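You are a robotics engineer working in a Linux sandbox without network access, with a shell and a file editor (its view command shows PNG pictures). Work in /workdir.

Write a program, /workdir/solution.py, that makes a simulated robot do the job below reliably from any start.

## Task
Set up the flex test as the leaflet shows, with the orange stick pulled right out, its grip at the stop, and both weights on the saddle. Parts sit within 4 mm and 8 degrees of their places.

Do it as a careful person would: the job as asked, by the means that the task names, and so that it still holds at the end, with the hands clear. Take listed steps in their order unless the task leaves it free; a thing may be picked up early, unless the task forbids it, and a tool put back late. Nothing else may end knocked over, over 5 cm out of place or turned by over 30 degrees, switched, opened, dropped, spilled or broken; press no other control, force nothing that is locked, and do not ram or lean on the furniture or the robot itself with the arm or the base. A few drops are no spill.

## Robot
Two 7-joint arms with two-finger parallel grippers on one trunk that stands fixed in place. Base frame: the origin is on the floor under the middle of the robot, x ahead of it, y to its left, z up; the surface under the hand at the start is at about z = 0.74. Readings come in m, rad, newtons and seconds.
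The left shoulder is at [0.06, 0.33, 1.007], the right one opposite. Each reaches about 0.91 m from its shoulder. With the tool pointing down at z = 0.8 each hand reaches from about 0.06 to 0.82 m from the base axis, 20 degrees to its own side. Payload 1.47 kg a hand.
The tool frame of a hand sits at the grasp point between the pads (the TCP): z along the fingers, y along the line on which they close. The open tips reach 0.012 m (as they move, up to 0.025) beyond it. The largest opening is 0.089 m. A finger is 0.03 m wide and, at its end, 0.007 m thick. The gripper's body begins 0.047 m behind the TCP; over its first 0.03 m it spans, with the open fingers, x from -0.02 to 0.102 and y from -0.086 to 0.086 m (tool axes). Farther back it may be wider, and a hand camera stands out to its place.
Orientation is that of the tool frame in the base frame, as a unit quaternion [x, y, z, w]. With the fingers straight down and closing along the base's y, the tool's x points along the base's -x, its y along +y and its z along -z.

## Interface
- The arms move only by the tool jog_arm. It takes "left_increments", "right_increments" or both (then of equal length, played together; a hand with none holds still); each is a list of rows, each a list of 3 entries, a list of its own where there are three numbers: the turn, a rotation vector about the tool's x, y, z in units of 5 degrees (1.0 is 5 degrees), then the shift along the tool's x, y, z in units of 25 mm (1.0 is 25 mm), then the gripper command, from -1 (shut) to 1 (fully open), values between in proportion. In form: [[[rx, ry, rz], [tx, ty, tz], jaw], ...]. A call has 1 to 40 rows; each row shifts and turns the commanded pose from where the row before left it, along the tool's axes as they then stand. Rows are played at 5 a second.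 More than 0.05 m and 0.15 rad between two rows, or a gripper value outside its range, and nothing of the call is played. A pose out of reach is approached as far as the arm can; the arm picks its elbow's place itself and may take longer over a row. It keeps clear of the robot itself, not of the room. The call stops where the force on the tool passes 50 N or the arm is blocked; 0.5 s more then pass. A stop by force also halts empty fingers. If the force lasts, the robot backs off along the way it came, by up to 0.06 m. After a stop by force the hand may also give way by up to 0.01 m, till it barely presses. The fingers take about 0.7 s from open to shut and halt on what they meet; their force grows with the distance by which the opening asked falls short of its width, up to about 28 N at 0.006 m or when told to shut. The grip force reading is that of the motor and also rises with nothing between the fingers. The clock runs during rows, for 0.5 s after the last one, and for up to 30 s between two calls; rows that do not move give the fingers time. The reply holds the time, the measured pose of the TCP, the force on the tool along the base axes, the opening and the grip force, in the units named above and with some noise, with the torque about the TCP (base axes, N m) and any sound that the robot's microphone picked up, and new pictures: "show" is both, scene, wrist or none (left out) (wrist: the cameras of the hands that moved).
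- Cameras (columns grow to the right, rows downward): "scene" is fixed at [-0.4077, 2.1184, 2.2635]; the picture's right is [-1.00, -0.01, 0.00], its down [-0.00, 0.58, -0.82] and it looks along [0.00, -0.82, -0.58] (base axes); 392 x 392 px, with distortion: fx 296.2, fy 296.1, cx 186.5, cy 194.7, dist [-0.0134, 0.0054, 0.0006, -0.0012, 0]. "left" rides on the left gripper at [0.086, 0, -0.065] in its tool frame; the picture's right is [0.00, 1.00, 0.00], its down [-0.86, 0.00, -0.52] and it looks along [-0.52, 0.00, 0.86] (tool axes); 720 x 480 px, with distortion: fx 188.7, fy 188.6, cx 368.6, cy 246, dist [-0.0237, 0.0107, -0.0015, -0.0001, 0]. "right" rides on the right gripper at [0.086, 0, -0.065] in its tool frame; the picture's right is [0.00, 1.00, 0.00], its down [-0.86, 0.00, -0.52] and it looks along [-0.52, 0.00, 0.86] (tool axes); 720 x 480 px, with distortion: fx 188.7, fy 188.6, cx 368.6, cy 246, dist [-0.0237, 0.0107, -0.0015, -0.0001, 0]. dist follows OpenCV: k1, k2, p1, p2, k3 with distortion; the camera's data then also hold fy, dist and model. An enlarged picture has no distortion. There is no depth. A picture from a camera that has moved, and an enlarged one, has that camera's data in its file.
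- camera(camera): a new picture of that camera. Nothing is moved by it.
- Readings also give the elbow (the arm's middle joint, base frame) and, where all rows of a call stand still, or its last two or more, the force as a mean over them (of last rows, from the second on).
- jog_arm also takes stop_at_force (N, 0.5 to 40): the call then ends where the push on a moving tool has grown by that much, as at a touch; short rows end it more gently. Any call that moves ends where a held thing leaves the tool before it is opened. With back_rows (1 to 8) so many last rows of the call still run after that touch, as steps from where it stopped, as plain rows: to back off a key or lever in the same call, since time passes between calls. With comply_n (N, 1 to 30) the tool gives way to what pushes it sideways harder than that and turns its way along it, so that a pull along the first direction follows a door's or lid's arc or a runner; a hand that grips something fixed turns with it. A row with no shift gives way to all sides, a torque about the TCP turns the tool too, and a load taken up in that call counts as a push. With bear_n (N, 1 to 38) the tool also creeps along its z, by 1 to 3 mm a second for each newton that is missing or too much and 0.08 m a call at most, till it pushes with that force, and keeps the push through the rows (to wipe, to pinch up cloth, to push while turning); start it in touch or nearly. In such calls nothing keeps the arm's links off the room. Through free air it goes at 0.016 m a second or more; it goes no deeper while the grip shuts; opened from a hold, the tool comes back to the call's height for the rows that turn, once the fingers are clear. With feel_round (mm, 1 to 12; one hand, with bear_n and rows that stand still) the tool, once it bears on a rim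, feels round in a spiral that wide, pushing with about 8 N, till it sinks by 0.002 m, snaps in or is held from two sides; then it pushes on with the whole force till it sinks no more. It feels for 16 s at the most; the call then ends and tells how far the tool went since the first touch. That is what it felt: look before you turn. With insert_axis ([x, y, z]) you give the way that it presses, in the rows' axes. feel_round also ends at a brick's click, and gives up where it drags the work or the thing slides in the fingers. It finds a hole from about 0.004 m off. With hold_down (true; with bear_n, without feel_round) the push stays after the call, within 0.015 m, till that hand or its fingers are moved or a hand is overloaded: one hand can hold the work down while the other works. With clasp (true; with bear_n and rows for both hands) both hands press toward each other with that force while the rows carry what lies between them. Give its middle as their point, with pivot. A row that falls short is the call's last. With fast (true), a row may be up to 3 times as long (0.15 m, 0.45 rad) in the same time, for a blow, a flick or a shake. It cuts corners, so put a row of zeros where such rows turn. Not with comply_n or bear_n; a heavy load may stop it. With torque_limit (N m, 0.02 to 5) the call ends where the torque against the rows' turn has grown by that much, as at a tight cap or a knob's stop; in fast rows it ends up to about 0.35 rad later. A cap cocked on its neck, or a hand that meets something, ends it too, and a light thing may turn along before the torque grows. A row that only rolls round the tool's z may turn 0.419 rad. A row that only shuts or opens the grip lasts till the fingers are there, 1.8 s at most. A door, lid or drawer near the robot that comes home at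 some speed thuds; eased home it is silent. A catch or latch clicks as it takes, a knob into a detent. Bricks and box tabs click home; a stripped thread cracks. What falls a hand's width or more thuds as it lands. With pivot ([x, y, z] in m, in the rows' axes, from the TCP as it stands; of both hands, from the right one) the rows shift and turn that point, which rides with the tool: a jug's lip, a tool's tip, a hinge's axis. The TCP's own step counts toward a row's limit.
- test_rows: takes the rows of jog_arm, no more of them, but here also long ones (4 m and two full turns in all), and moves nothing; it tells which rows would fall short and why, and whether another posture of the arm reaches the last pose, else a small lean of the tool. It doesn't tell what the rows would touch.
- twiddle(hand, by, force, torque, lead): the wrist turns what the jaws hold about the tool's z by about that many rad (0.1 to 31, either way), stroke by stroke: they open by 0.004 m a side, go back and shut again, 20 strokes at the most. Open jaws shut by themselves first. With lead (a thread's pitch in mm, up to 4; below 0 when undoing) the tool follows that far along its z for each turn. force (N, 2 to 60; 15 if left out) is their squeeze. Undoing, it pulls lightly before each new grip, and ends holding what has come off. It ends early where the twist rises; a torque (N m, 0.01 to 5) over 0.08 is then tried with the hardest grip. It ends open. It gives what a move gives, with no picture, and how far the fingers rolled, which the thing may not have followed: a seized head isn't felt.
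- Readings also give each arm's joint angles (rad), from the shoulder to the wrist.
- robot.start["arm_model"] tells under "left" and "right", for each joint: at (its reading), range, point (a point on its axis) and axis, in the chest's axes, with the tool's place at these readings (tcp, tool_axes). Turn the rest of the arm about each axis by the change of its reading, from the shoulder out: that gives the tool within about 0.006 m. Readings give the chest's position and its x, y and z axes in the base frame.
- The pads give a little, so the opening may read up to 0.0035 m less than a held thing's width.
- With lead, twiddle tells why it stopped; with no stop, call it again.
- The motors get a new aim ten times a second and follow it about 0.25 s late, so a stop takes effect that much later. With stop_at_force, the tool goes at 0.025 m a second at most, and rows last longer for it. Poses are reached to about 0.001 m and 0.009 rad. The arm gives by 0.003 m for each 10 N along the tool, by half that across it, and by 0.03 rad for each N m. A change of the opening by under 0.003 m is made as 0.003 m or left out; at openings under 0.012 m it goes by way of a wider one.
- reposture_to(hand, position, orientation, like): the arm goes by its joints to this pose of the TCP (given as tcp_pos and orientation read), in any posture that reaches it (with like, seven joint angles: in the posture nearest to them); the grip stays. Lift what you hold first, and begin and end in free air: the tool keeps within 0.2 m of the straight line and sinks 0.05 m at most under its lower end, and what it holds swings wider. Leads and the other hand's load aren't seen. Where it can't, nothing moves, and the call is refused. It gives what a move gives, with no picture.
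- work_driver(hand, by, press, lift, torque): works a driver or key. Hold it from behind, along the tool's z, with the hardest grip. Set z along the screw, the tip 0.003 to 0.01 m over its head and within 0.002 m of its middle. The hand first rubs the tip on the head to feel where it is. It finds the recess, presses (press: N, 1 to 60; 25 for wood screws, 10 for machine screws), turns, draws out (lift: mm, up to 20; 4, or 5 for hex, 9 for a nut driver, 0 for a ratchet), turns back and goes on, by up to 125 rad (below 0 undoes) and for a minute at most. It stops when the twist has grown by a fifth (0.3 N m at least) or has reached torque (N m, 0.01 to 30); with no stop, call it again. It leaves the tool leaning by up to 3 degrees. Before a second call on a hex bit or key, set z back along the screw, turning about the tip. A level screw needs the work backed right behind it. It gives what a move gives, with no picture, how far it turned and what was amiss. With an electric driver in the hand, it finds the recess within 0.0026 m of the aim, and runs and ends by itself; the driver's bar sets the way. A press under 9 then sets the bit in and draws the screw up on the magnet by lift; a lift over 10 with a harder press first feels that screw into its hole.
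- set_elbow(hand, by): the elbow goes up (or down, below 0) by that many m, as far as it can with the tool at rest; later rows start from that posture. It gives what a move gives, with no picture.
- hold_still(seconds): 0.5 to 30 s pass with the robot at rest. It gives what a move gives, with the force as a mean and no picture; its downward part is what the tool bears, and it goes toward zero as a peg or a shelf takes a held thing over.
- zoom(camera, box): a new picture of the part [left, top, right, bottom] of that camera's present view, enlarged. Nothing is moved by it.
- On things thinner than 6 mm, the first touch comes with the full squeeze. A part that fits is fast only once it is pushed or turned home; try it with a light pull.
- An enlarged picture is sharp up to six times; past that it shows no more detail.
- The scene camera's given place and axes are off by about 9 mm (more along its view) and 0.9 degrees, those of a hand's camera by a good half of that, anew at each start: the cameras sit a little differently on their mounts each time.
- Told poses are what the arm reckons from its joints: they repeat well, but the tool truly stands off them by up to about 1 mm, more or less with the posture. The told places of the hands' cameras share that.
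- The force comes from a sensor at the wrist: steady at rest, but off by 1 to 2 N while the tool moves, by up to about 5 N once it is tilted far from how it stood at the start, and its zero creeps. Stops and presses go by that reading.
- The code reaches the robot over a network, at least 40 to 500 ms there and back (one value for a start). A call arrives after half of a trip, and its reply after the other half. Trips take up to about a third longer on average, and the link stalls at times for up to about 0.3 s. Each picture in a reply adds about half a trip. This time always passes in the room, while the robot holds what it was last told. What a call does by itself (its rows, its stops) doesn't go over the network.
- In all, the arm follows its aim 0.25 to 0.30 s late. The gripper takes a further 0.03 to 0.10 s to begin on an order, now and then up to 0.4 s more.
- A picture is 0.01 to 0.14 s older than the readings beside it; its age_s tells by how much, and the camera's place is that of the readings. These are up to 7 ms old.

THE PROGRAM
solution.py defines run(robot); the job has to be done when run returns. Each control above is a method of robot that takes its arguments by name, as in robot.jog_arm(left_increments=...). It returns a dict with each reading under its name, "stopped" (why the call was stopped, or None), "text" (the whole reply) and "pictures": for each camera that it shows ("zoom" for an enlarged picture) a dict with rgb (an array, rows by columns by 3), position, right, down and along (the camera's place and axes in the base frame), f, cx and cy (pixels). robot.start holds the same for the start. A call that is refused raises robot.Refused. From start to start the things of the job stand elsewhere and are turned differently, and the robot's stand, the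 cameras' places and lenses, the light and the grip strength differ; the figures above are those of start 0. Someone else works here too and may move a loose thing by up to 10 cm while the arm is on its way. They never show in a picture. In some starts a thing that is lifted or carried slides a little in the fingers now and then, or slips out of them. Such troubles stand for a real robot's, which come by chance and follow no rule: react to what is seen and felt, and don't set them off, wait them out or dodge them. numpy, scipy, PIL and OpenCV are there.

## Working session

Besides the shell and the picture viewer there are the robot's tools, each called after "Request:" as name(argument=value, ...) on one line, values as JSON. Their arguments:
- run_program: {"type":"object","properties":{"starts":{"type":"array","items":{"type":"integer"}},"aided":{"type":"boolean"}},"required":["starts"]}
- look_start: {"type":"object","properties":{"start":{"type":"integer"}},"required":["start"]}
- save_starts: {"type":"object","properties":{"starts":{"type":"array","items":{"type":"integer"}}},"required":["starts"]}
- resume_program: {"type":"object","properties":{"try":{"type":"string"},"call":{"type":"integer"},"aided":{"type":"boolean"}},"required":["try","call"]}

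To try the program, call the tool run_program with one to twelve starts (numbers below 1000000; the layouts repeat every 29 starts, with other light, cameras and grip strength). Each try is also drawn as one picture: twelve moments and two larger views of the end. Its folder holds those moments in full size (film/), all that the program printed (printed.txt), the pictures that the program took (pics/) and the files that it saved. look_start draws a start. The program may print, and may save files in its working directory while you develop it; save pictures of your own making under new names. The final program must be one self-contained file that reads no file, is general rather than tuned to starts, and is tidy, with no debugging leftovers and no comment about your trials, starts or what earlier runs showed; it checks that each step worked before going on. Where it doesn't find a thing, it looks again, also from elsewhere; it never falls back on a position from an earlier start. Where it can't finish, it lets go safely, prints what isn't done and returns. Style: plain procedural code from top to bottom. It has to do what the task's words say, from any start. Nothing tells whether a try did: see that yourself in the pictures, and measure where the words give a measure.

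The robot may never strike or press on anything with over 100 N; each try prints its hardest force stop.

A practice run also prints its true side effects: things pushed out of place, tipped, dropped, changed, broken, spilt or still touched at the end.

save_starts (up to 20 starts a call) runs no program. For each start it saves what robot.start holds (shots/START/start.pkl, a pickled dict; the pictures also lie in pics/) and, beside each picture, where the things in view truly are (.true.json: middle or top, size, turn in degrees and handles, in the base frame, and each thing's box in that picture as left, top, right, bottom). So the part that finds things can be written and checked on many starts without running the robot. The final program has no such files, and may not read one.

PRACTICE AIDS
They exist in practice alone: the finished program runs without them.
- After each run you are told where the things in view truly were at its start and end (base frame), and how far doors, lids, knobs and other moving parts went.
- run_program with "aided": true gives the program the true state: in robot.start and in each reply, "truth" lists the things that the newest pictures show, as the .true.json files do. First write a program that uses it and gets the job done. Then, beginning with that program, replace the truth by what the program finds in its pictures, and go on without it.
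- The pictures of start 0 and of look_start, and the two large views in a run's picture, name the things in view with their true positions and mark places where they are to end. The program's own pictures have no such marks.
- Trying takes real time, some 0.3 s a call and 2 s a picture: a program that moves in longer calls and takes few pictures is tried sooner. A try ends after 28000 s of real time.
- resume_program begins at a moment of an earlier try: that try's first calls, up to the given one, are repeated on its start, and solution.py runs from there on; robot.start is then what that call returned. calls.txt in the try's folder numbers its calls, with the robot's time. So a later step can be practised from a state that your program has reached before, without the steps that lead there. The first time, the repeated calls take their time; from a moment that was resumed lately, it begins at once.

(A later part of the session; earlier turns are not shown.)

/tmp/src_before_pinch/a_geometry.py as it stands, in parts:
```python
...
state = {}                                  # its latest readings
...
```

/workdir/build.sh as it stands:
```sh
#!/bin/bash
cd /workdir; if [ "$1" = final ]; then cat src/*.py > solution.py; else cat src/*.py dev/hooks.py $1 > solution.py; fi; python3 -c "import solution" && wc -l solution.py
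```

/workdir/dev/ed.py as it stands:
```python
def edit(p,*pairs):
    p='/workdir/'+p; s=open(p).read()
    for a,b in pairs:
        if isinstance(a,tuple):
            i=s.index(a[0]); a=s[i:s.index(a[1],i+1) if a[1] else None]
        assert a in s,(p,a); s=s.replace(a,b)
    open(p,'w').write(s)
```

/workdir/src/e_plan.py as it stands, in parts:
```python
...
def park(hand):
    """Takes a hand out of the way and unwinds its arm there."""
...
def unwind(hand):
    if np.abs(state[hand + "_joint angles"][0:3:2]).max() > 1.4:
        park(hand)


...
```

```bash
cd /workdir && cat src/h_stick.py
```

```text
# ---------------------------------------------------------------- the stick

STATION = shift(0.36, 0.33, TABLE + 0.07) @ spin(Z, -90)


def stick_grasp(along, pitch, depth, yaw=180):
    """The tool's pose in the stick's frame: so far along it, the camera toward its tip and raised by pitch."""
    return shift(along * MM) @ spin(Z, yaw) @ DOWN @ spin(Y, pitch) @ shift(z=depth * MM - finger_tip(TUBE))


def cap_grasp():
    return stick_grasp(252 + sum(world["stick"]["drawn"]), -25, 16)


def stick_seat():
    return world["bed"]["pose"] @ shift((STOP_FACE - BUTT) * MM, 0, STICK_AXIS * MM)


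def along_stick(*stations):
    return apply(pose_of("stick"), np.outer(stations, X) * MM)


def level_stick(pose):
    """The same stick with its z axis as near to upright as it goes."""
    aside = unit(np.cross(Z, pose[:3, 0]))
    return frame(pose[:3, 3], np.column_stack([pose[:3, 0], aside, np.cross(pose[:3, 0], aside)]))


def drawn_out(shot, pose):
    """How far the middle and the tip section are out (mm), from the black collars along the stick."""
    along = np.arange(180, 530, 0.5)
    eye = apply(inverse(pose), camera_pose(shot)[:3, 3])
    toward = unit(eye * (0, 1, 1))
    lines = [along[:, None] * X + 6 * toward + aside * np.cross(X, toward) for aside in (-4.5, -2, 0, 2, 4.5)]
    light = blurred(shot, 0.7).max(2)
    light[silhouette(shot, own_hand(shot)) > 0] = np.nan
    light = sample(light, project(shot, apply(pose, np.array(lines) * MM)))
    light = (light.mean(0) + light.max(0)) / 2
    collar = np.sort(light[(along > 197) & (along < 223)])[12]
    total = np.cumsum(np.nan_to_num(np.clip((collar + 0.45 - light) / 0.2, -1, 1)))
    first, middle, tip = np.meshgrid(np.arange(-6, 6.1, 0.5), *[np.arange(0, TRAVEL + 6, 0.5)] * 2, indexing="ij")
    stretches = [(203, 217, first, 1), (218, 232, first + middle, 1), (233, 260, first + middle + tip, 1),
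                 (261, 269, first + middle + tip, -1)]
    score = sum(dark * (np.interp(end + moved, along, total) - np.interp(start + moved, along, total))
                for start, end, moved, dark in stretches)
    if score.max() < 75:
        raise Trouble("the stick's collars cannot be made out")
    best = score > score.max() - 0.5
    return middle[best].mean(), tip[best].mean()


def note_sections(drawn):
    drawn = tuple(np.clip(drawn, 0, TRAVEL))
    world["stick"].update(shape=stick_shape(*drawn), drawn=drawn)


def right_out():
    return min(world["stick"]["drawn"]) > TRAVEL - 2.5


def stick_views():
    """Two poses of the left hand over the stick, side by side, from which its camera sees all of it."""
    options = []
    for along, turn in itertools.product(range(20, 260, 30), (90, -90)):
        over = hand_pose(along_stick(along)[0] + 0.2 * Z, bearing(pose_of("stick")[:3, 0]) + turn)
        views = [over @ shift(aside) for aside in (-0.126, -0.036)]
        cost = sum(not within_reach("left", view) for view in views) + abs(along - 170) / 500
        options.append((cost + arm_stretch("left", views[0]), views))
    return min(options, key=lambda option: option[0])[1]


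def survey_stick():
    """Finds the pose and the length of the lying stick from two places over it."""
    park("right")
    unwind("left")
    jaws["left"] = MAX_OPENING
    for _ in range(3):
        seen = along_stick(0, 200)
        travel("left", stick_views()[0])
        if not look_at("left", "stick", along_stick(60)[0]) and not find_loose(shoot("left"), "stick"):
            raise Trouble("the stick is not where it was")
        if np.abs(along_stick(0, 200) - seen).max() < 0.03:
            break
    shots = [shoot_at("left", along_stick(-20, 230))]
    move("left", tool("left") @ shift(0.09))
    shots.append(shoot_at("left", along_stick(-20, 230)))
    screens = screens_for("stick", "left")
    starts = [pose_of("stick") @ shift(0.1) @ spin(Z, yaw) @ shift(x * MM - 0.1, 0, z * MM)
              for x, z, yaw in itertools.product((0, -5, 5), (0, -6, 6), (0, -2, 2))]
    score, stick = best_fit(shots, KIT["stick"]["shape"], starts, (5, 5, 15, 0.01, 5, 5), screens, (30, 20, 12, 6, 3))
    if score < 0.58:
        raise Trouble("the stick gives no steady picture")
    world["stick"] = stick
    shots.append(shoot_at("left", along_stick(180, 520)))
    note_sections(drawn_out(shots[-1], stick["pose"]))
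    fit(shots, [(stick, (1, 1, 2, 0.01, 1, 1))], screens=screens, reaches=(6, 3))
    handle = along_stick(60)[0]
    stick["pose"] = shift(z=max(footing(handle)[0] + HANDLE / 2 - handle[2], 0)) @ level_stick(stick["pose"])


def roll_stick_clear():
    """Presses the shut fingers on the handle and rolls the stick toward the side that has more room."""
    stick, others = world["stick"], set(world) - {"stick"}
    side = max((1, -1), key=lambda side: clearance(stick["shape"], stick["pose"] @ shift(y=side * 0.03), others))
    way = stick["pose"][:3, 1] * side
    place = along_stick(60)[0] + (HANDLE / 2 + finger_tip(0)) * Z - 0.008 * way
    cost, goal = min(((pose_cost("left", pose, 0, "stick", 0.03, room=0), pose)
                      for pose in (hand_pose(place, bearing(way) + turn) for turn in (0, 180))), key=lambda way: way[0])
    if np.isfinite(cost):
        jaws["left"] = 0
        travel("left", shift(z=0.03) @ goal)
        if creep("left", shift(z=-0.006) @ goal, 3):
            move("left", shift(*way * 0.035) @ tool("left"), stride=0.002, bear_n=4)


def resting_place(hand, grasp):
    """Where a hand that so holds the stick had best put it down to be taken again: a cost and the stick's pose."""
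    options = []
    for x, y in itertools.product(np.arange(0.3, 0.45, 0.02), (0.33, 0.27, 0.21)):
        pose = shift(x, y, TABLE + HANDLE / 2) @ spin(Z, -90)
        room = min(clearance(world["stick"]["shape"], pose, set(world) - {"stick"}), 0.04)
        awkward = 20 * (not within_reach(hand, pose @ grasp))
        awkward += 2 * (not within_reach("left", pose @ stick_grasp(100, 20, 8)))
        options.append(((0.04 - room) / 0.01 + awkward + abs(x - 0.36) / 0.1, pose))
    return min(options, key=lambda option: option[0])


def stick_plans(ways, stations):
    """Holds on the stick, each with its grasp; ways are pairs of a hand and a yaw."""
    for (hand, yaw), along, pitch, depth, room in itertools.product(ways, stations, (35, 20, 10, 0), (15, 11, 8, 5.5),
                                                                    (JAW_ROOM, TIGHT_ROOM)):
        grasp, width = stick_grasp(along, pitch, depth, yaw), TUBE if along > 120 else HANDLE
        cost = pose_cost(hand, pose_of("stick") @ grasp, width, "stick", PICK_HOVER, room)
        if np.isfinite(cost):
            cost += abs(along - 148) / 20 + (35 - pitch) / 20 + (15 - depth) / 3 + 2 * (room < JAW_ROOM)
            yield grasp, new_plan(hand, pose_of("stick") @ grasp, width, cost, room=room)


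def plan_stick():
    """A direct hold is the left hand's, with room at the cap for the right one; any other serves to move the stick."""
    body, seat = hand_shape(0.04), stick_seat() @ shift(0.01)
    direct = (dict(plan, direct=True, cost=plan["cost"] + pose_cost("left", seat @ grasp, plan["width"], "stick", 0))
              for grasp, plan in stick_plans([("left", 180)], (148, 138, 165, 180, 100))
              if gap_between(body, grasp, body, cap_grasp()) > 0.018)
    others = (dict(plan, cost=plan["cost"] + resting_place(plan["hand"], grasp)[0])
              for grasp, plan in stick_plans(itertools.product(SIDE, (0, 180)), (148, 180, 100, 60)))
    return choose("stick", direct, others)


def put_stick_down(hand):
    put_down(hand, resting_place(hand, present_grasp(hand)["pose"])[1])


def look_at_held_stick():
    """Finds how the stick sits between the fingers, where it may have slid or swung."""
    held = world["stick"]
    shot = shoot_at("left", along_stick(60, 280))
    pads = shot["tool"] @ shift(z=finger_tip(opening("left")) - 0.01)
    for slides, sinks, swings in (((0, -6, 6, -12, 12), (0, -5), [0]),
                                  (range(-30, 31, 6), (0, -5, -10, 5), range(-12, 13, 4))):
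        poses = [pads @ spin(Y, swing) @ inverse(pads) @ shot["tool"] @ held["pose"] @ shift(x * MM, 0, z * MM)
                 for x, z, swing in itertools.product(slides, sinks, swings)]
        score, stick = best_fit([shot], held["shape"], poses, (3, 0.5, 3, 0.01, 0.3, 0.3), screens_for("stick", "left"))
        if score > 0.75:
            break
    if score < 0.6:
        raise Trouble("the stick cannot be made out between the fingers")
    held["pose"] = inverse(shot["tool"]) @ stick["pose"]


def stick_from_right(start, end):
    """An enlarged picture of the held stick from the right camera, and the stick's pose in it."""
    shot = shoot_at("right", along_stick(start, end), least=200)
    starts = [pose_of("stick") @ shift(y=aside * MM) for aside in (0, -3, 3, -6, 6)]
    left_hand = new_thing(hand_shape(opening("left")), tool("left"))
    stick = best_fit([shot], world["stick"]["shape"], starts, (2, 3, 2, 0.01, 0.5, 0.5), [left_hand])[1]
    return shot, level_stick(stick["pose"])


def pull_out():
    """The left hand holds the stick in front of the robot, and the right hand draws it out by its cap."""
    travel("left", STATION @ inverse(world["stick"]["pose"]))
    for force in (12, 18, 24, 30):
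        look_at_held_stick()
        move("left", STATION @ inverse(world["stick"]["pose"]), stride=0.01)
        out = sum(world["stick"]["drawn"])
        jaws["right"] = 0.04
        travel("right", level_stick(pose_of("stick")) @ shift(0.03, 0, 0.06) @ cap_grasp())
        stick = stick_from_right(180, 270 + out)[1]
        if creep("right", stick @ cap_grasp(), 5, stride=0.003):
            raise Trouble("the right hand met something beside the stick")
        set_jaws("right", 0)
        start, way = tool("right"), stick[:3, 0] * MM
        creep("right", shift(*way * (2 * TRAVEL - out + 15)) @ start, force, stride=0.007)
        set_jaws("right", 0.04)
        move("right", shift(z=0.05) @ tool("right"))
        check_grip("left")
        note_sections((TRAVEL, TRAVEL))
        look_at_held_stick()
        travel("right", level_stick(pose_of("stick")) @ shift(z=0.14) @ stick_grasp(400, 0, 0))
        note_sections(drawn_out(*stick_from_right(190, 520)))
        if right_out():
            park("right")
            return
    raise Trouble("the stick would not come right out")


def lay_stick():
    """Lowers the stick between the posts, tip first so that it levels itself, and draws it back to the stop."""
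    def holding(x, z):
        pose = stick_seat() @ shift((x + 57) * MM, 0, z * MM) @ spin(Y, 1.2) @ shift(-57 * MM)
        return pose @ inverse(world["stick"]["pose"])

    travel("left", holding(10, 88), pivot=apply(world["stick"]["pose"], (0.25, 0, 0)))
    for z in (32, 14):
        look_at_held_stick()
        refit_bed("left", POSTS)
        settle_at("left", holding(10, z))
    if not creep("left", holding(10, -10), 5):
        raise Trouble("the stick did not meet the rests")
    if tool("left")[2, 3] > holding(10, 7)[2, 3]:
        raise Trouble("the stick met something over the rests")
    move("left", shift(z=0.003) @ tool("left"))
    way = stick_seat()[:3, 0] * MM
    if not creep("left", shift(*way * -20) @ tool("left"), 2.5, stride=0.0005):
        raise Trouble("the stick's butt did not meet the stop")
    creep("left", shift(*way * 0.3 - 0.008 * Z) @ tool("left"), 3)
    let_go("left", rise=0.1)


def stick_is_laid():
    """Looks whether the stick lies right out in both rests, and slides it to the stop if there is a gap."""
    for _ in range(3):
        survey_stick()
        seen = pose_of("stick")
        refit_bed("left", GRIP_PINS)
        butt, tip = apply(inverse(stick_seat()) @ seen, [(0, 0, 0), (0.45, 0, 0)]) / MM
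        if not right_out() or max(abs(butt[1]), abs(tip[1])) > 3 or max(abs(butt[2]), abs(tip[2])) > 6 or butt[0] > 25:
            return False
        if butt[0] < 2.5:
            return True
        world["stick"]["pose"] = seen
        plan = plan_stick()
        if plan is None:
            return False
        take("stick", plan)
        creep(plan["hand"], shift(*stick_seat()[:3, 0] * -(butt[0] + 0.5) * MM) @ tool(plan["hand"]), 7)
        let_go(plan["hand"], rise=0.1)
    return False


def mount_stick():
    for _ in range(4):
        survey_stick()
        plan = plan_stick()
        if plan is None:
            roll_stick_clear()
            continue
        take("stick", plan)
        move(plan["hand"], shift(z=0.04) @ tool(plan["hand"]), stride=0.006)
        check_grip(plan["hand"])
        if plan["direct"]:
            break
        put_stick_down(plan["hand"])
    else:
        raise Trouble("the stick could not be taken by its tube")
    if not right_out():
        pull_out()
    lay_stick()
    if not stick_is_laid():
        raise Trouble("the stick does not lie as it should")
```

```bash
cd /workdir && python3 - <<'E'
exec(open('/workdir/dev/ed.py').read())
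edit('src/e_plan.py',('''    if np.abs(state[hand + "_joint angles"][0:3:2]).max() > 1.4:
        park(hand)''','''    joints = state[hand + "_joint angles"]
    if np.abs(joints[0:5:2]).max() > 1.4 or joints[5] < 0:
        park(hand)'''))
E
python3 dev/resume.py 029_start57 182 "find(['bed','stick board','saddle']); carry_out('saddle')"; sed -n 200,212p runs/029_start57/calls.txt | cut -c1-160
```

```text
1935 solution.py
200 354.8 s test_rows
201 359.3 s jog_arm
202 359.5 s zoom
203 359.8 s camera
204 360.9 s zoom
205 365.2 s jog_arm
206 365.4 s test_rows
207 370.8 s jog_arm
208 371.0 s camera
209 371.3 s zoom
210 372.0 s zoom
211 372.3 s zoom
212 377.9 s jog_arm
```

Request:
resume_program(try="029_start57", call=207, aided=true)

```text
start 57: the program ran to its end; ended at 556 s after 87 calls; force stops 0; side effects: none; picture: runs/031_start57/film.png
truly, at the start (base frame, m): flex test bed middle [0.655, 0.117, 0.797], turned -88.0 degrees; orange test stick middle [0.648, 0.46, 0.775], turned 2.0 degrees; grip rest middle [0.633, -0.226, 0.77], turned -48.0 degrees; tip rest middle [0.627, -0.283, 0.771], turned -92.0 degrees; load saddle middle [0.755, -0.221, 0.777], turned 153.0 degrees; disc weight middle [0.532, -0.043, 0.748], turned -156.0 degrees; disc weight middle [0.456, -0.328, 0.748], turned 165.0 degrees; flex test leaflet middle [0.833, 0.15, 0.873], turned -89.0 degrees
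truly, at the end (base frame, m): flex test bed middle [0.655, 0.117, 0.797], turned -88.0 degrees; orange test stick middle [0.65, 0.25, 0.802], turned -88.0 degrees; grip rest middle [0.648, 0.302, 0.781], turned -88.0 degrees; tip rest middle [0.663, -0.088, 0.782], turned -88.0 degrees; load saddle middle [0.656, 0.097, 0.837], turned 92.0 degrees; disc weight middle [0.532, -0.043, 0.748], turned -156.0 degrees; disc weight middle [0.456, -0.328, 0.748], turned 165.0 degrees; orange test stick middle section middle [0.656, 0.099, 0.802], slid to 0.12 (shut 0.0, open 0.12); orange test stick tip section middle [0.661, -0.048, 0.802], slid to 0.12 (shut 0.0, open 0.12); flex test leaflet middle [0.833, 0.15, 0.873], turned -89.0 degrees; weight board middle [0.643, -0.243, 0.744], turned -92.0 degrees; stick board middle [0.673, 0.46, 0.756], turned -88.0 degrees
truly, parts that move: orange test stick middle section slides from 0 (shut) to 120 (open) mm: 0 at the start, 0 to 120 on the way, 120 at the end; orange test stick tip section slides from 0 (shut) to 120 (open) mm: 0 at the start, 0 to 120 on the way, 120 at the end
Trouble with the saddle: the saddle cannot be made out between the fingers
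```

```bash
cd /workdir && grep -vE "recognise|best_fit" runs/031_start57/log.txt | sed -E 's/ J \[[^]]*\]//' | cut -c1-200
```

```text
[378.0 #4]   jog left 22 {} [0.5203, 0.2407, 1.0817] F [0.1, 0.0, 0.7] w 0.0885 0.1  
[384.9 #11]   jog right 4 {} [0.5202, -0.1695, 1.0797] F [0.0, 0.3, 0.1] w 0.0141 0.1  
[384.9 #14] look_at right saddle True at [ 730.1 -111.4  782.7] yaw 138.9 tilt 21.7 | err [-1.9 -0.4 -0.3] tyaw 139.0 ttilt 22 (1.7s)
[384.9 #14] find ['bed', 'stick board', 'saddle'] bed at [653.1 116.4 795.2] yaw -87.7 tilt 0.2 | err [-1.9 -0.6 -1.8] tyaw -88.0 ttilt 0 known ['leaflet', 'parts board', 'grip rest', 'tip rest', 'sti
[384.9 #14] plan_pick saddle right direct True cost 5.3 w 0.044 room 0.014 lean 18 yaw 48 (0.1s)
[392.9 #15]   jog left 22 {} [0.3608, 0.5801, 1.0403] F [0.2, -0.2, 0.8] w 0.0885 0.0  
[398.2 #16]   jog right 23 {} [0.3613, -0.5194, 1.0389] F [-0.1, 0.3, 0.0] w 0.0141 0.1  
[404.9 #17]   jog right 26 {} [0.7264, -0.1175, 0.8534] F [0.3, 0.3, 0.3] w 0.0585 0.0  
[404.9 #18] look_at right saddle True at [ 731.4 -111.   782.7] yaw 138.6 tilt 22.4 | err [-0.6  0.  -0.3] tyaw 139.0 ttilt 22 (0.9s)
[404.9 #18] plan_pick saddle right direct False cost 0.0 w 0.013 room 0.008 lean 15 yaw 49 (1.7s)
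[409.8 #19]   jog right 6 {} [0.7306, -0.1193, 0.8814] F [-0.1, 0.2, 0.3] w 0.0204 0.0  
[415.1 #20]   jog right 23 {'stop_at_force': 5} [0.7311, -0.1185, 0.8144] F [0.0, 0.4, 0.6] w 0.0204 0.1  
[416.6 #21]   jog right 4 {'stop_at_force': 4} [0.7309, -0.1181, 0.8116] F [0.1, 0.6, 0.1] w 0.0204 0.1  
[418.6 #22]   jog right 5 {} [0.7321, -0.1172, 0.8152] F [1.2, 1.4, 4.0] w 0.0081 27.3  
[420.7 #23]   jog right 7 {} [0.7302, -0.1182, 0.8412] F [0.3, 0.2, -1.2] w 0.0081 28.1  
[420.7 #24] TROUBLE in look_in_hand the saddle cannot be made out between the fingers
[433.0 #25]   jog right 40 {} [0.4146, 0.028, 0.8852] F [0.1, 0.8, -0.6] w 0.0081 28.2  
[434.1 #26]   jog right 2 {} [0.4138, 0.0279, 0.8477] F [-0.1, 0.4, -1.4] w 0.0081 27.8  
[439.9 #27]   jog right 35 {'stop_at_force': 3} [0.4141, 0.0274, 0.7989] F [0.2, 0.2, -1.1] w 0.0081 27.5 stopped in row 26 (right hand): TOUCH 
[441.9 #28]   jog right 5 {} [0.414, 0.0276, 0.7992] F [-0.2, 1.0, 0.9] w 0.0225 0.4  
[444.0 #29]   jog right 7 {} [0.4147, 0.027, 0.8689] F [0.0, 0.3, 0.1] w 0.0219 0.1  
[444.0 #30] look_at right saddle True at [394.3  21.  768.1] yaw 147.5 tilt 0.0 | err [-0.7 -1.   0.1] tyaw -32.0 ttilt 0 (0.9s)
[446.4 #31]   jog right 5 {} [0.4145, 0.0271, 0.8687] F [-0.1, 0.4, 0.0] w 0.036 0.2  
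[448.6 #32]   jog right 7 {} [0.4148, 0.0279, 0.9387] F [-0.4, 0.0, 0.2] w 0.0363 0.0  
[452.7 #33]   jog right 17 {} [0.3621, -0.5192, 1.0424] F [-0.2, 0.4, 0.3] w 0.036 0.0  
[454.2 #34] REPOSTURE right [  9. -30. -33. 128. -16.  78. -47.] None [0.3599, -0.5203, 1.0401]
[459.5 #35]   jog left 22 {} [0.5205, 0.2393, 1.0811] F [0.3, 0.0, 0.8] w 0.0885 0.0  
[459.5 #37] find ['bed'] bed at [656.5 118.3 795.2] yaw -87.7 tilt 0.2 | err [ 1.5  1.3 -1.8] tyaw -88.0 ttilt 0 known ['leaflet', 'parts board', 'grip rest', 'tip rest', 'stick', 'first weight', 'sti
[466.5 #38]   jog left 19 {} [0.6328, 0.1282, 0.9384] F [0.1, 0.0, 0.9] w 0.0885 0.0  
[466.5 #40] refit_bed at [655.7 118.  796.4] yaw -87.5 tilt 0.3 | err [ 0.7  1.  -0.6] tyaw -88.0 ttilt 0 (2.6s)
[466.5 #41] is_seated saddle False   (3.8s)
[472.3 #42]   jog left 17 {} [0.3591, 0.5804, 1.042] F [0.2, -0.1, 0.8] w 0.0885 0.0  
[475.7 #43] REPOSTURE left [  6. -23. -39. 122. -14.  77. -57.] None [0.3601, 0.5801, 1.0402]
[481.2 #44]   jog right 23 {} [0.5202, -0.1687, 1.0795] F [-0.2, 0.1, 0.4] w 0.036 0.1  
[481.2 #46] look_at right saddle True at [393.2  20.6 768.3] yaw 147.7 tilt 0.0 | err [-1.8 -1.4  0.3] tyaw -32.0 ttilt 0 (1.1s)
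[481.2 #47] look_at right first weight True at [530.5 -44.7 748.3] yaw -0.0 tilt 0.0 | err [-1.5 -1.7  0.3] tyaw -156.0 ttilt 0 (1.0s)
[481.2 #48] look_at right second weight True at [ 455.1 -328.9  748.2] yaw -0.0 tilt 0.0 | err [-0.9 -0.9  0.2] tyaw 165.0 ttilt 0 (0.9s)
[481.2 #48] find ['saddle', 'first weight', 'second weight'] bed at [655.7 118.  796.4] yaw -87.5 tilt 0.3 | err [ 0.7  1.  -0.6] tyaw -88.0 ttilt 0 known ['leaflet', 'parts board', 'grip rest', 'tip 
[481.2 #48] plan_pick saddle left direct True cost 0.4 w 0.044 room 0.014 lean 0 yaw 58 (0.5s)
[488.6 #49]   jog right 23 {} [0.361, -0.52, 1.0399] F [-0.2, 0.5, 0.3] w 0.036 0.0  
[493.6 #50]   jog left 18 {} [0.3942, 0.0217, 0.8345] F [0.2, 0.1, 0.7] w 0.0576 0.0  
[493.6 #51] look_at left saddle True at [394.2  21.4 768.4] yaw 147.8 tilt 0.0 | err [-0.8 -0.6  0.4] tyaw -32.0 ttilt 0 (1.1s)
[493.6 #51] plan_pick saddle left direct True cost -1.1 w 0.044 room 0.014 lean 0 yaw 58 (0.5s)
[496.3 #52]   jog left 4 {} [0.3948, 0.0215, 0.8364] F [0.1, 0.1, 0.8] w 0.0576 0.1  
[501.4 #53]   jog left 22 {'stop_at_force': 5} [0.3949, 0.0217, 0.7707] F [0.2, -0.1, 1.0] w 0.0576 0.0  
[503.1 #54]   jog left 5 {'stop_at_force': 4} [0.3944, 0.0215, 0.7655] F [0.3, -0.1, 1.0] w 0.0576 0.0  
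[505.1 #55]   jog left 5 {} [0.3945, 0.0216, 0.7657] F [-0.1, -0.1, 1.0] w 0.0441 27.5  
[507.2 #56]   jog left 7 {} [0.3951, 0.0217, 0.7958] F [0.1, 0.0, -0.7] w 0.0441 27.7  
[507.2 #57] look_in_hand saddle grasp [ -0.     1.41  26.16  -0.2   -0.17 -89.92] at [395.3  22.6 796.3] yaw 147.7 tilt 0.2 | err [ 0.3  0.6 -1.7] tyaw -32.0 ttilt 0 (3.5s)
[517.1 #58]   jog left 28 {} [0.6582, 0.0974, 0.904] F [0.2, -0.2, -0.6] w 0.0441 27.3  
[517.1 #59] look_in_hand saddle grasp [ -0.02   1.39  26.14  -0.23  -0.26 -89.95] at [656.9  97.  904.4] yaw -87.5 tilt 0.4 | err [-0.1  0.  -1.6] tyaw 92.0 ttilt 0 (3.6s)
[517.1 #61] refit_bed at [654.8 117.3 795.2] yaw -87.5 tilt 0.3 | err [-0.2  0.3 -1.8] tyaw -88.0 ttilt 0 (5.5s)
[523.5 #62]   jog left 4 {'stop_at_force': 5} [0.657, 0.0972, 0.8901] F [0.2, -0.2, -0.5] w 0.0441 27.2  
[523.5 #63] look_in_hand saddle grasp [ -0.02   1.42  26.16  -0.2   -0.23 -89.95] at [655.7  97.  890.7] yaw -87.5 tilt 0.3 | err [-0.3 -0.  -1.3] tyaw 92.0 ttilt 0 (3.5s)
[528.0 #64]   jog left 3 {'stop_at_force': 5} [0.6567, 0.0965, 0.8819] F [0.2, -0.3, -0.5] w 0.0441 27.1  
[530.8 #65]   jog left 40 {'stop_at_force': 10, 'comply_n': 1.5} [0.6568, 0.0962, 0.878] F [-0.3, 0.2, 1.3] w 0.0441 27.8 stopped in row 11 (left hand): TOUCH 
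[530.8 #66] look_in_hand saddle grasp [ -0.02   1.4   26.15  -0.19  -0.24 -89.95] at [655.9  96.  878. ] yaw -87.6 tilt 0.3 | err [-0.1 -0.  -2. ] tyaw 92.0 ttilt 0 (3.3s)
[530.8 #66] height_over 42.8 (3.3s)
[534.9 #67]   jog left 3 {} [0.6568, 0.0964, 0.8829] F [0.3, -0.3, -0.8] w 0.0441 27.3  
[536.0 #68]   jog left 2 {'stop_at_force': 5} [0.6558, 0.0975, 0.883] F [0.1, -0.5, -0.6] w 0.0441 28.2  
[544.8 #69]   jog left 40 {'stop_at_force': 10, 'comply_n': 1.5} [0.6559, 0.0972, 0.8432] F [0.2, -0.4, -0.4] w 0.0441 28.1  
[548.3 #70]   jog left 14 {'stop_at_force': 10, 'comply_n': 1.5} [0.6567, 0.097, 0.8346] F [-0.8, -0.3, 7.2] w 0.0441 27.7  
[548.3 #71] look_in_hand saddle grasp [ -0.     1.43  26.17  -0.24  -0.23 -89.98] at [655.6  96.6 835.2] yaw -87.6 tilt 0.5 | err [-0.4 -0.4 -1.8] tyaw 92.0 ttilt 0 (1.1s)
[548.3 #71] height_over -0.0 (1.1s)
[548.3 #71] press_home saddle left True calls 8 off(tool axes) [ 0.17 -0.14  0.02 -0.01  0.13  0.1 ] F [-0.8, -0.3, 7.2]
[551.5 #72]   jog left 5 {} [0.6566, 0.0971, 0.8347] F [0.2, -0.1, 1.1] w 0.0585 0.1  
[554.0 #73]   jog left 9 {} [0.6559, 0.0979, 0.9141] F [0.2, -0.2, 0.8] w 0.0585 0.2  
[554.0 #75] refit_bed at [654.8 117.2 795.4] yaw -87.5 tilt 0.3 | err [-0.2  0.2 -1.6] tyaw -88.0 ttilt 0 (2.2s)
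[554.0 #76] agreement    agreement 0.99 446 (0.0s)
[554.0 #76] is_seated saddle True [-0.21  0.43  0.35 -0.51  0.18 -0.02] at [656.1  96.5 835.7] yaw -87.6 tilt 0.2 | err [ 0.1 -0.5 -1.3] tyaw 92.0 ttilt 0 (3.8s)
```

```bash
cd /workdir && python3 dev/resume.py 029_start63 214 "find(['bed','stick board','saddle']); carry_out('saddle')"
```

```text
1935 solution.py
```

Request:
resume_program(try="029_start63", call=245, aided=true)

```text
start 63: the program ran to its end; ended at 592 s after 93 calls; force stops 0; side effects: none; picture: runs/032_start63/film.png
truly, at the start (base frame, m): flex test bed middle [0.564, 0.216, 0.797], turned -85.0 degrees; orange test stick middle [0.597, 0.596, 0.775], turned -1.0 degrees; grip rest middle [0.637, -0.103, 0.77], turned 115.0 degrees; tip rest middle [0.651, -0.185, 0.771], turned 108.0 degrees; load saddle middle [0.75, -0.138, 0.777], turned -97.0 degrees; disc weight middle [0.508, -0.115, 0.757], turned -146.0 degrees; disc weight middle [0.531, -0.275, 0.748], turned -26.0 degrees; weight board middle [0.609, -0.144, 0.744], turned -90.0 degrees
truly, at the end (base frame, m): flex test bed middle [0.564, 0.216, 0.797], turned -85.0 degrees; orange test stick middle [0.554, 0.348, 0.802], turned -85.0 degrees; grip rest middle [0.55, 0.4, 0.781], turned -85.0 degrees; tip rest middle [0.581, 0.012, 0.782], turned 95.0 degrees; load saddle middle [0.566, 0.196, 0.837], turned -85.0 degrees; disc weight middle [0.508, -0.115, 0.757], turned -146.0 degrees; disc weight middle [0.531, -0.275, 0.748], turned -26.0 degrees; orange test stick middle section middle [0.566, 0.198, 0.802], slid to 0.1199 (shut 0.0, open 0.12); orange test stick tip section middle [0.578, 0.052, 0.802], slid to 0.1198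 (shut 0.0, open 0.12); flex test leaflet middle [0.812, 0.248, 0.873], turned -89.0 degrees; weight board middle [0.609, -0.144, 0.744], turned -90.0 degrees; stick board middle [0.622, 0.594, 0.756], turned -91.0 degrees
truly, parts that move: orange test stick middle section slides from 0 (shut) to 120 (open) mm: 0 at the start, 0 to 120 on the way, 119.9 at the end; orange test stick tip section slides from 0 (shut) to 120 (open) mm: 0 at the start, 0 to 120 on the way, 119.8 at the end
Trouble with the saddle: the saddle cannot be made out between the fingers
```

```bash
cd /workdir && grep -vE "recognise|best_fit" runs/032_start63/log.txt | sed -E 's/ J \[[^]]*\]//' | cut -c1-180 | head -60; python3 dev/resume.py 029_start79 143 "find(['bed']); find(['stick','stick board']); carry_out('stick')"
```

```text
[399.4 #4]   jog left 22 {} [0.5203, 0.2402, 1.0821] F [0.6, -0.1, 0.6] w 0.0887 0.1  
[403.4 #8]   jog right 4 {} [0.5202, -0.1717, 1.08] F [0.4, -0.6, -0.6] w 0.0139 0.0  
[403.4 #10] look_at right saddle True at [655.3 225.5 754.8] yaw -25.5 tilt 113.7 | err [-1.7 -0.5  0.8] tyaw 155.0 ttilt 114 (1.4s)
[403.4 #10] find ['bed', 'stick board', 'saddle'] bed at [566.2 217.4 794.3] yaw -85.4 tilt 0.1 | err [ 2.2  1.4 -2.7] tyaw -85.0 ttilt 0 known ['leaflet', 'parts board', 'grip res
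[403.4 #10] plan_pick saddle left direct False cost 1.0 w 0.015 room 0.008 lean 0 yaw -115 (3.1s)
[412.5 #11]   jog right 23 {} [0.3605, -0.5212, 1.0385] F [0.7, -0.5, -0.6] w 0.0139 0.0  
[420.5 #12]   jog left 34 {} [0.6659, 0.2195, 0.8676] F [0.5, -0.5, 0.6] w 0.0229 0.1  
[420.5 #13] look_at left saddle True at [657.7 226.9 754.7] yaw -26.0 tilt 114.2 | err [0.7 0.9 0.7] tyaw 155.0 ttilt 114 (1.6s)
[420.5 #13] plan_pick saddle left direct False cost -0.4 w 0.015 room 0.008 lean 0 yaw -115 (2.6s)
[425.1 #14]   jog left 4 {} [0.668, 0.2214, 0.869] F [0.5, -0.5, 0.3] w 0.0229 0.1  
[430.3 #15]   jog left 23 {'stop_at_force': 5} [0.6685, 0.2221, 0.8023] F [0.5, -0.3, 0.7] w 0.0229 0.0  
[431.7 #16]   jog left 4 {'stop_at_force': 4} [0.6682, 0.2216, 0.798] F [0.9, 0.0, 0.7] w 0.0229 0.1  
[433.5 #17]   jog left 5 {} [0.669, 0.2215, 0.801] F [1.3, -0.5, 3.6] w 0.0152 27.9  
[435.4 #18]   jog left 7 {} [0.6681, 0.2214, 0.8278] F [0.5, -0.5, -1.0] w 0.0143 28.0  
[435.4 #19] TROUBLE in look_in_hand the saddle cannot be made out between the fingers
[443.1 #20]   jog left 20 {} [0.4147, 0.0277, 0.8506] F [0.7, -0.5, -0.7] w 0.0143 27.7  
[449.4 #21]   jog left 36 {'stop_at_force': 3} [0.4154, 0.0268, 0.8013] F [0.9, -0.4, 0.4] w 0.0143 28.1 stopped in row 28 (left hand): TOUCH 
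[451.3 #22]   jog left 5 {} [0.4154, 0.0268, 0.8013] F [0.6, -0.2, 0.8] w 0.0288 0.0  
[453.3 #23]   jog left 7 {} [0.4152, 0.027, 0.8715] F [0.6, 0.1, 0.8] w 0.0288 0.1  
[453.3 #24] look_at left saddle True at [422.8  42.9 762.2] yaw -65.1 tilt 90.1 | err [-0.2  0.9  0.2] tyaw 65.0 ttilt 90 (1.1s)
[455.7 #25]   jog left 5 {} [0.4155, 0.027, 0.872] F [0.9, -0.1, 0.6] w 0.0428 0.0  
[457.7 #26]   jog left 7 {} [0.4154, 0.0266, 0.9422] F [0.6, -0.2, 0.4] w 0.0428 0.0  
[461.9 #27]   jog left 18 {} [0.3593, 0.5804, 1.042] F [0.8, -0.1, 0.3] w 0.0428 0.1  
[464.9 #28] REPOSTURE left [  6. -23. -39. 122. -14.  77. -57.] None [0.3602, 0.5799, 1.0402]
[470.0 #29]   jog left 22 {} [0.5178, 0.2397, 1.0815] F [0.9, -0.3, 0.6] w 0.0428 0.0  
[470.0 #31] find ['bed'] bed at [566.2 217.1 794. ] yaw -85.4 tilt 0.2 | err [ 2.2  1.1 -3. ] tyaw -85.0 ttilt 0 known ['leaflet', 'parts board', 'grip rest', 'tip rest', 'stick', 
[476.7 #32]   jog left 20 {} [0.539, 0.2251, 0.9369] F [0.6, -0.6, 0.8] w 0.0887 0.1  
[476.7 #34] refit_bed at [563.4 218.1 794.2] yaw -85.2 tilt 0.2 | err [-0.6  2.1 -2.8] tyaw -85.0 ttilt 0 (2.5s)
[476.7 #35] is_seated saddle False   (4.3s)
[481.1 #36]   jog left 14 {} [0.3597, 0.5801, 1.0418] F [0.7, -0.3, 0.8] w 0.0887 0.0  
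[486.4 #37]   jog right 23 {} [0.52, -0.1714, 1.0807] F [0.2, -0.7, -0.2] w 0.0139 0.0  
[486.4 #39] look_at right saddle True at [422.   43.4 762.2] yaw -145.8 tilt 90.4 | err [-1.   1.4  0.2] tyaw 65.0 ttilt 90 (1.1s)
[486.4 #40] look_at right first weight True at [ 507.1 -113.5  757. ] yaw -0.0 tilt 0.0 | err [-0.9  1.5 -0. ] tyaw -146.0 ttilt 0 (1.2s)
[486.4 #41] look_at right second weight True at [ 529.4 -273.9  748.2] yaw 0.0 tilt 0.0 | err [-1.6  1.1  0.2] tyaw -26.0 ttilt 0 (0.9s)
[486.4 #41] find ['saddle', 'first weight', 'second weight'] bed at [563.4 218.1 794.2] yaw -85.2 tilt 0.2 | err [-0.6  2.1 -2.8] tyaw -85.0 ttilt 0 known ['leaflet', 'parts board'
[486.4 #41] plan_pick saddle right direct False cost 9.0 w 0.008 room 0.014 lean 30 yaw -115 (5.9s)
[498.3 #42]   jog right 23 {} [0.3595, -0.521, 1.0412] F [0.0, -0.6, -0.2] w 0.0139 0.2  
[503.0 #43]   jog right 19 {} [0.4292, 0.0554, 0.8395] F [0.2, -2.1, -0.2] w 0.022 0.1  
[503.0 #44] look_at right saddle True at [423.4  44.6 762.2] yaw 117.2 tilt 90.0 | err [0.4 2.6 0.2] tyaw 65.0 ttilt 90 (1.2s)
[503.0 #44] plan_pick saddle right direct False cost 7.4 w 0.008 room 0.014 lean 30 yaw -115 (5.8s)
[510.8 #45]   jog right 4 {} [0.4292, 0.0561, 0.8419] F [0.1, -2.2, -0.2] w 0.022 0.1  
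[516.0 #46]   jog right 23 {'stop_at_force': 5} [0.4295, 0.0576, 0.7748] F [0.1, -2.2, -0.1] w 0.022 0.0  
[517.3 #47]   jog right 4 {'stop_at_force': 4} [0.4294, 0.0573, 0.7715] F [0.1, -1.6, -0.1] w 0.022 0.2  
[519.1 #48]   jog right 5 {} [0.4294, 0.0572, 0.7714] F [0.1, -1.6, -0.1] w 0.0081 28.0  
[521.1 #49]   jog right 7 {} [0.429, 0.0566, 0.8013] F [-0.1, -2.3, -1.6] w 0.0081 27.6  
[521.1 #50] look_in_hand saddle grasp [  -9.36   -0.03   44.79   89.49    0.16 -156.05] at [422.5  42.6 791.3] yaw -4.2 tilt 90.0 | err [ 0.5  0.6 -0.7] tyaw 99.0 ttilt 90 (0.9s)
[525.8 #51]   jog right 18 {} [0.4132, 0.0322, 0.8357] F [-0.7, 2.1, -0.4] w 0.0081 27.8  
[532.0 #52]   jog right 36 {'stop_at_force': 3} [0.4132, 0.0328, 0.7844] F [-0.7, 2.3, 1.1] w 0.0081 27.8 stopped in row 28 (right hand): TOUCH 
[533.8 #53]   jog right 5 {} [0.4132, 0.0328, 0.7844] F [-0.7, 2.1, 1.0] w 0.022 0.0  
[535.8 #54]   jog right 7 {} [0.4138, 0.0327, 0.8543] F [-0.5, 2.3, 0.8] w 0.022 0.1  
[535.8 #55] look_at right saddle True at [421.   41.3 768.1] yaw 44.4 tilt 0.0 | err [1.  1.3 0.1] tyaw -136.0 ttilt 0 (0.8s)
[535.8 #55] plan_pick saddle left direct True cost 1.2 w 0.044 room 0.014 lean 12 yaw 134 (0.8s)
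[541.5 #56]   jog right 18 {} [0.3607, -0.5215, 1.0406] F [0.4, -0.4, -0.4] w 0.022 0.1  
[546.2 #57]   jog left 18 {} [0.4224, 0.0383, 0.8383] F [0.6, -0.2, 0.5] w 0.0577 0.1  
[546.2 #58] look_at left saddle True at [420.7  39.4 768.4] yaw 44.4 tilt 0.0 | err [ 0.7 -0.6  0.4] tyaw -136.0 ttilt 0 (0.8s)
[546.2 #58] plan_pick saddle left direct True cost -0.3 w 0.044 room 0.014 lean 12 yaw 134 (0.7s)
[548.6 #59]   jog left 4 {} [0.4227, 0.0374, 0.838] F [0.6, -0.4, 0.8] w 0.0577 0.2  
[553.8 #60]   jog left 23 {'stop_at_force': 5} [0.4232, 0.0377, 0.7715] F [0.8, -0.6, 0.8] w 0.0577 0.0  
[555.1 #61]   jog left 4 {'stop_at_force': 4} [0.4222, 0.037, 0.7695] F [0.7, -0.1, 0.5] w 0.0577 0.0  
[556.9 #62]   jog left 5 {} [0.4223, 0.0371, 0.7695] F [0.6, -0.4, 0.3] w 0.044 27.6  
1935 solution.py
```

Request:
resume_program(try="029_start79", call=161, aided=true)

```text
start 79: the program ran to its end; ended at 409 s after 85 calls; force stops 0; side effects: none; picture: runs/033_start79/film.png
truly, at the start (base frame, m): flex test bed middle [0.597, 0.168, 0.797], turned 90.0 degrees; orange test stick middle [0.594, 0.54, 0.775], turned 9.0 degrees; grip rest middle [0.566, -0.149, 0.77], turned -92.0 degrees; tip rest middle [0.626, -0.225, 0.771], turned -167.0 degrees; load saddle middle [0.712, -0.19, 0.777], turned -179.0 degrees; disc weight middle [0.489, -0.131, 0.757], turned -127.0 degrees; disc weight middle [0.432, -0.235, 0.757], turned 39.0 degrees
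truly, at the end (base frame, m): flex test bed middle [0.597, 0.168, 0.797], turned 90.0 degrees; orange test stick middle [0.597, 0.034, 0.802], turned 90.0 degrees; grip rest middle [0.597, -0.017, 0.781], turned -90.0 degrees; tip rest middle [0.598, 0.373, 0.782], turned 90.0 degrees; load saddle middle [0.712, -0.19, 0.777], turned -179.0 degrees; disc weight middle [0.489, -0.131, 0.757], turned -127.0 degrees; disc weight middle [0.432, -0.235, 0.757], turned 39.0 degrees; orange test stick middle section middle [0.597, 0.186, 0.802], slid to 0.12 (shut 0.0, open 0.12); orange test stick tip section middle [0.598, 0.332, 0.802], slid to 0.12 (shut 0.0, open 0.12); flex test leaflet middle [0.817, 0.15, 0.873], turned -78.0 degrees; weight board middle [0.579, -0.19, 0.744], turned -92.0 degrees
truly, parts that move: orange test stick middle section slides from 0 (shut) to 120 (open) mm: 0 at the start, 0 to 120 on the way, 120 at the end; orange test stick tip section slides from 0 (shut) to 120 (open) mm: 0 at the start, 0 to 120 on the way, 120 at the end
```

```bash
cd /workdir && ./build.sh dev/none.py && rm -rf /tmp/src_b034 && cp -r src /tmp/src_b034
```

```text
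1918 solution.py
```

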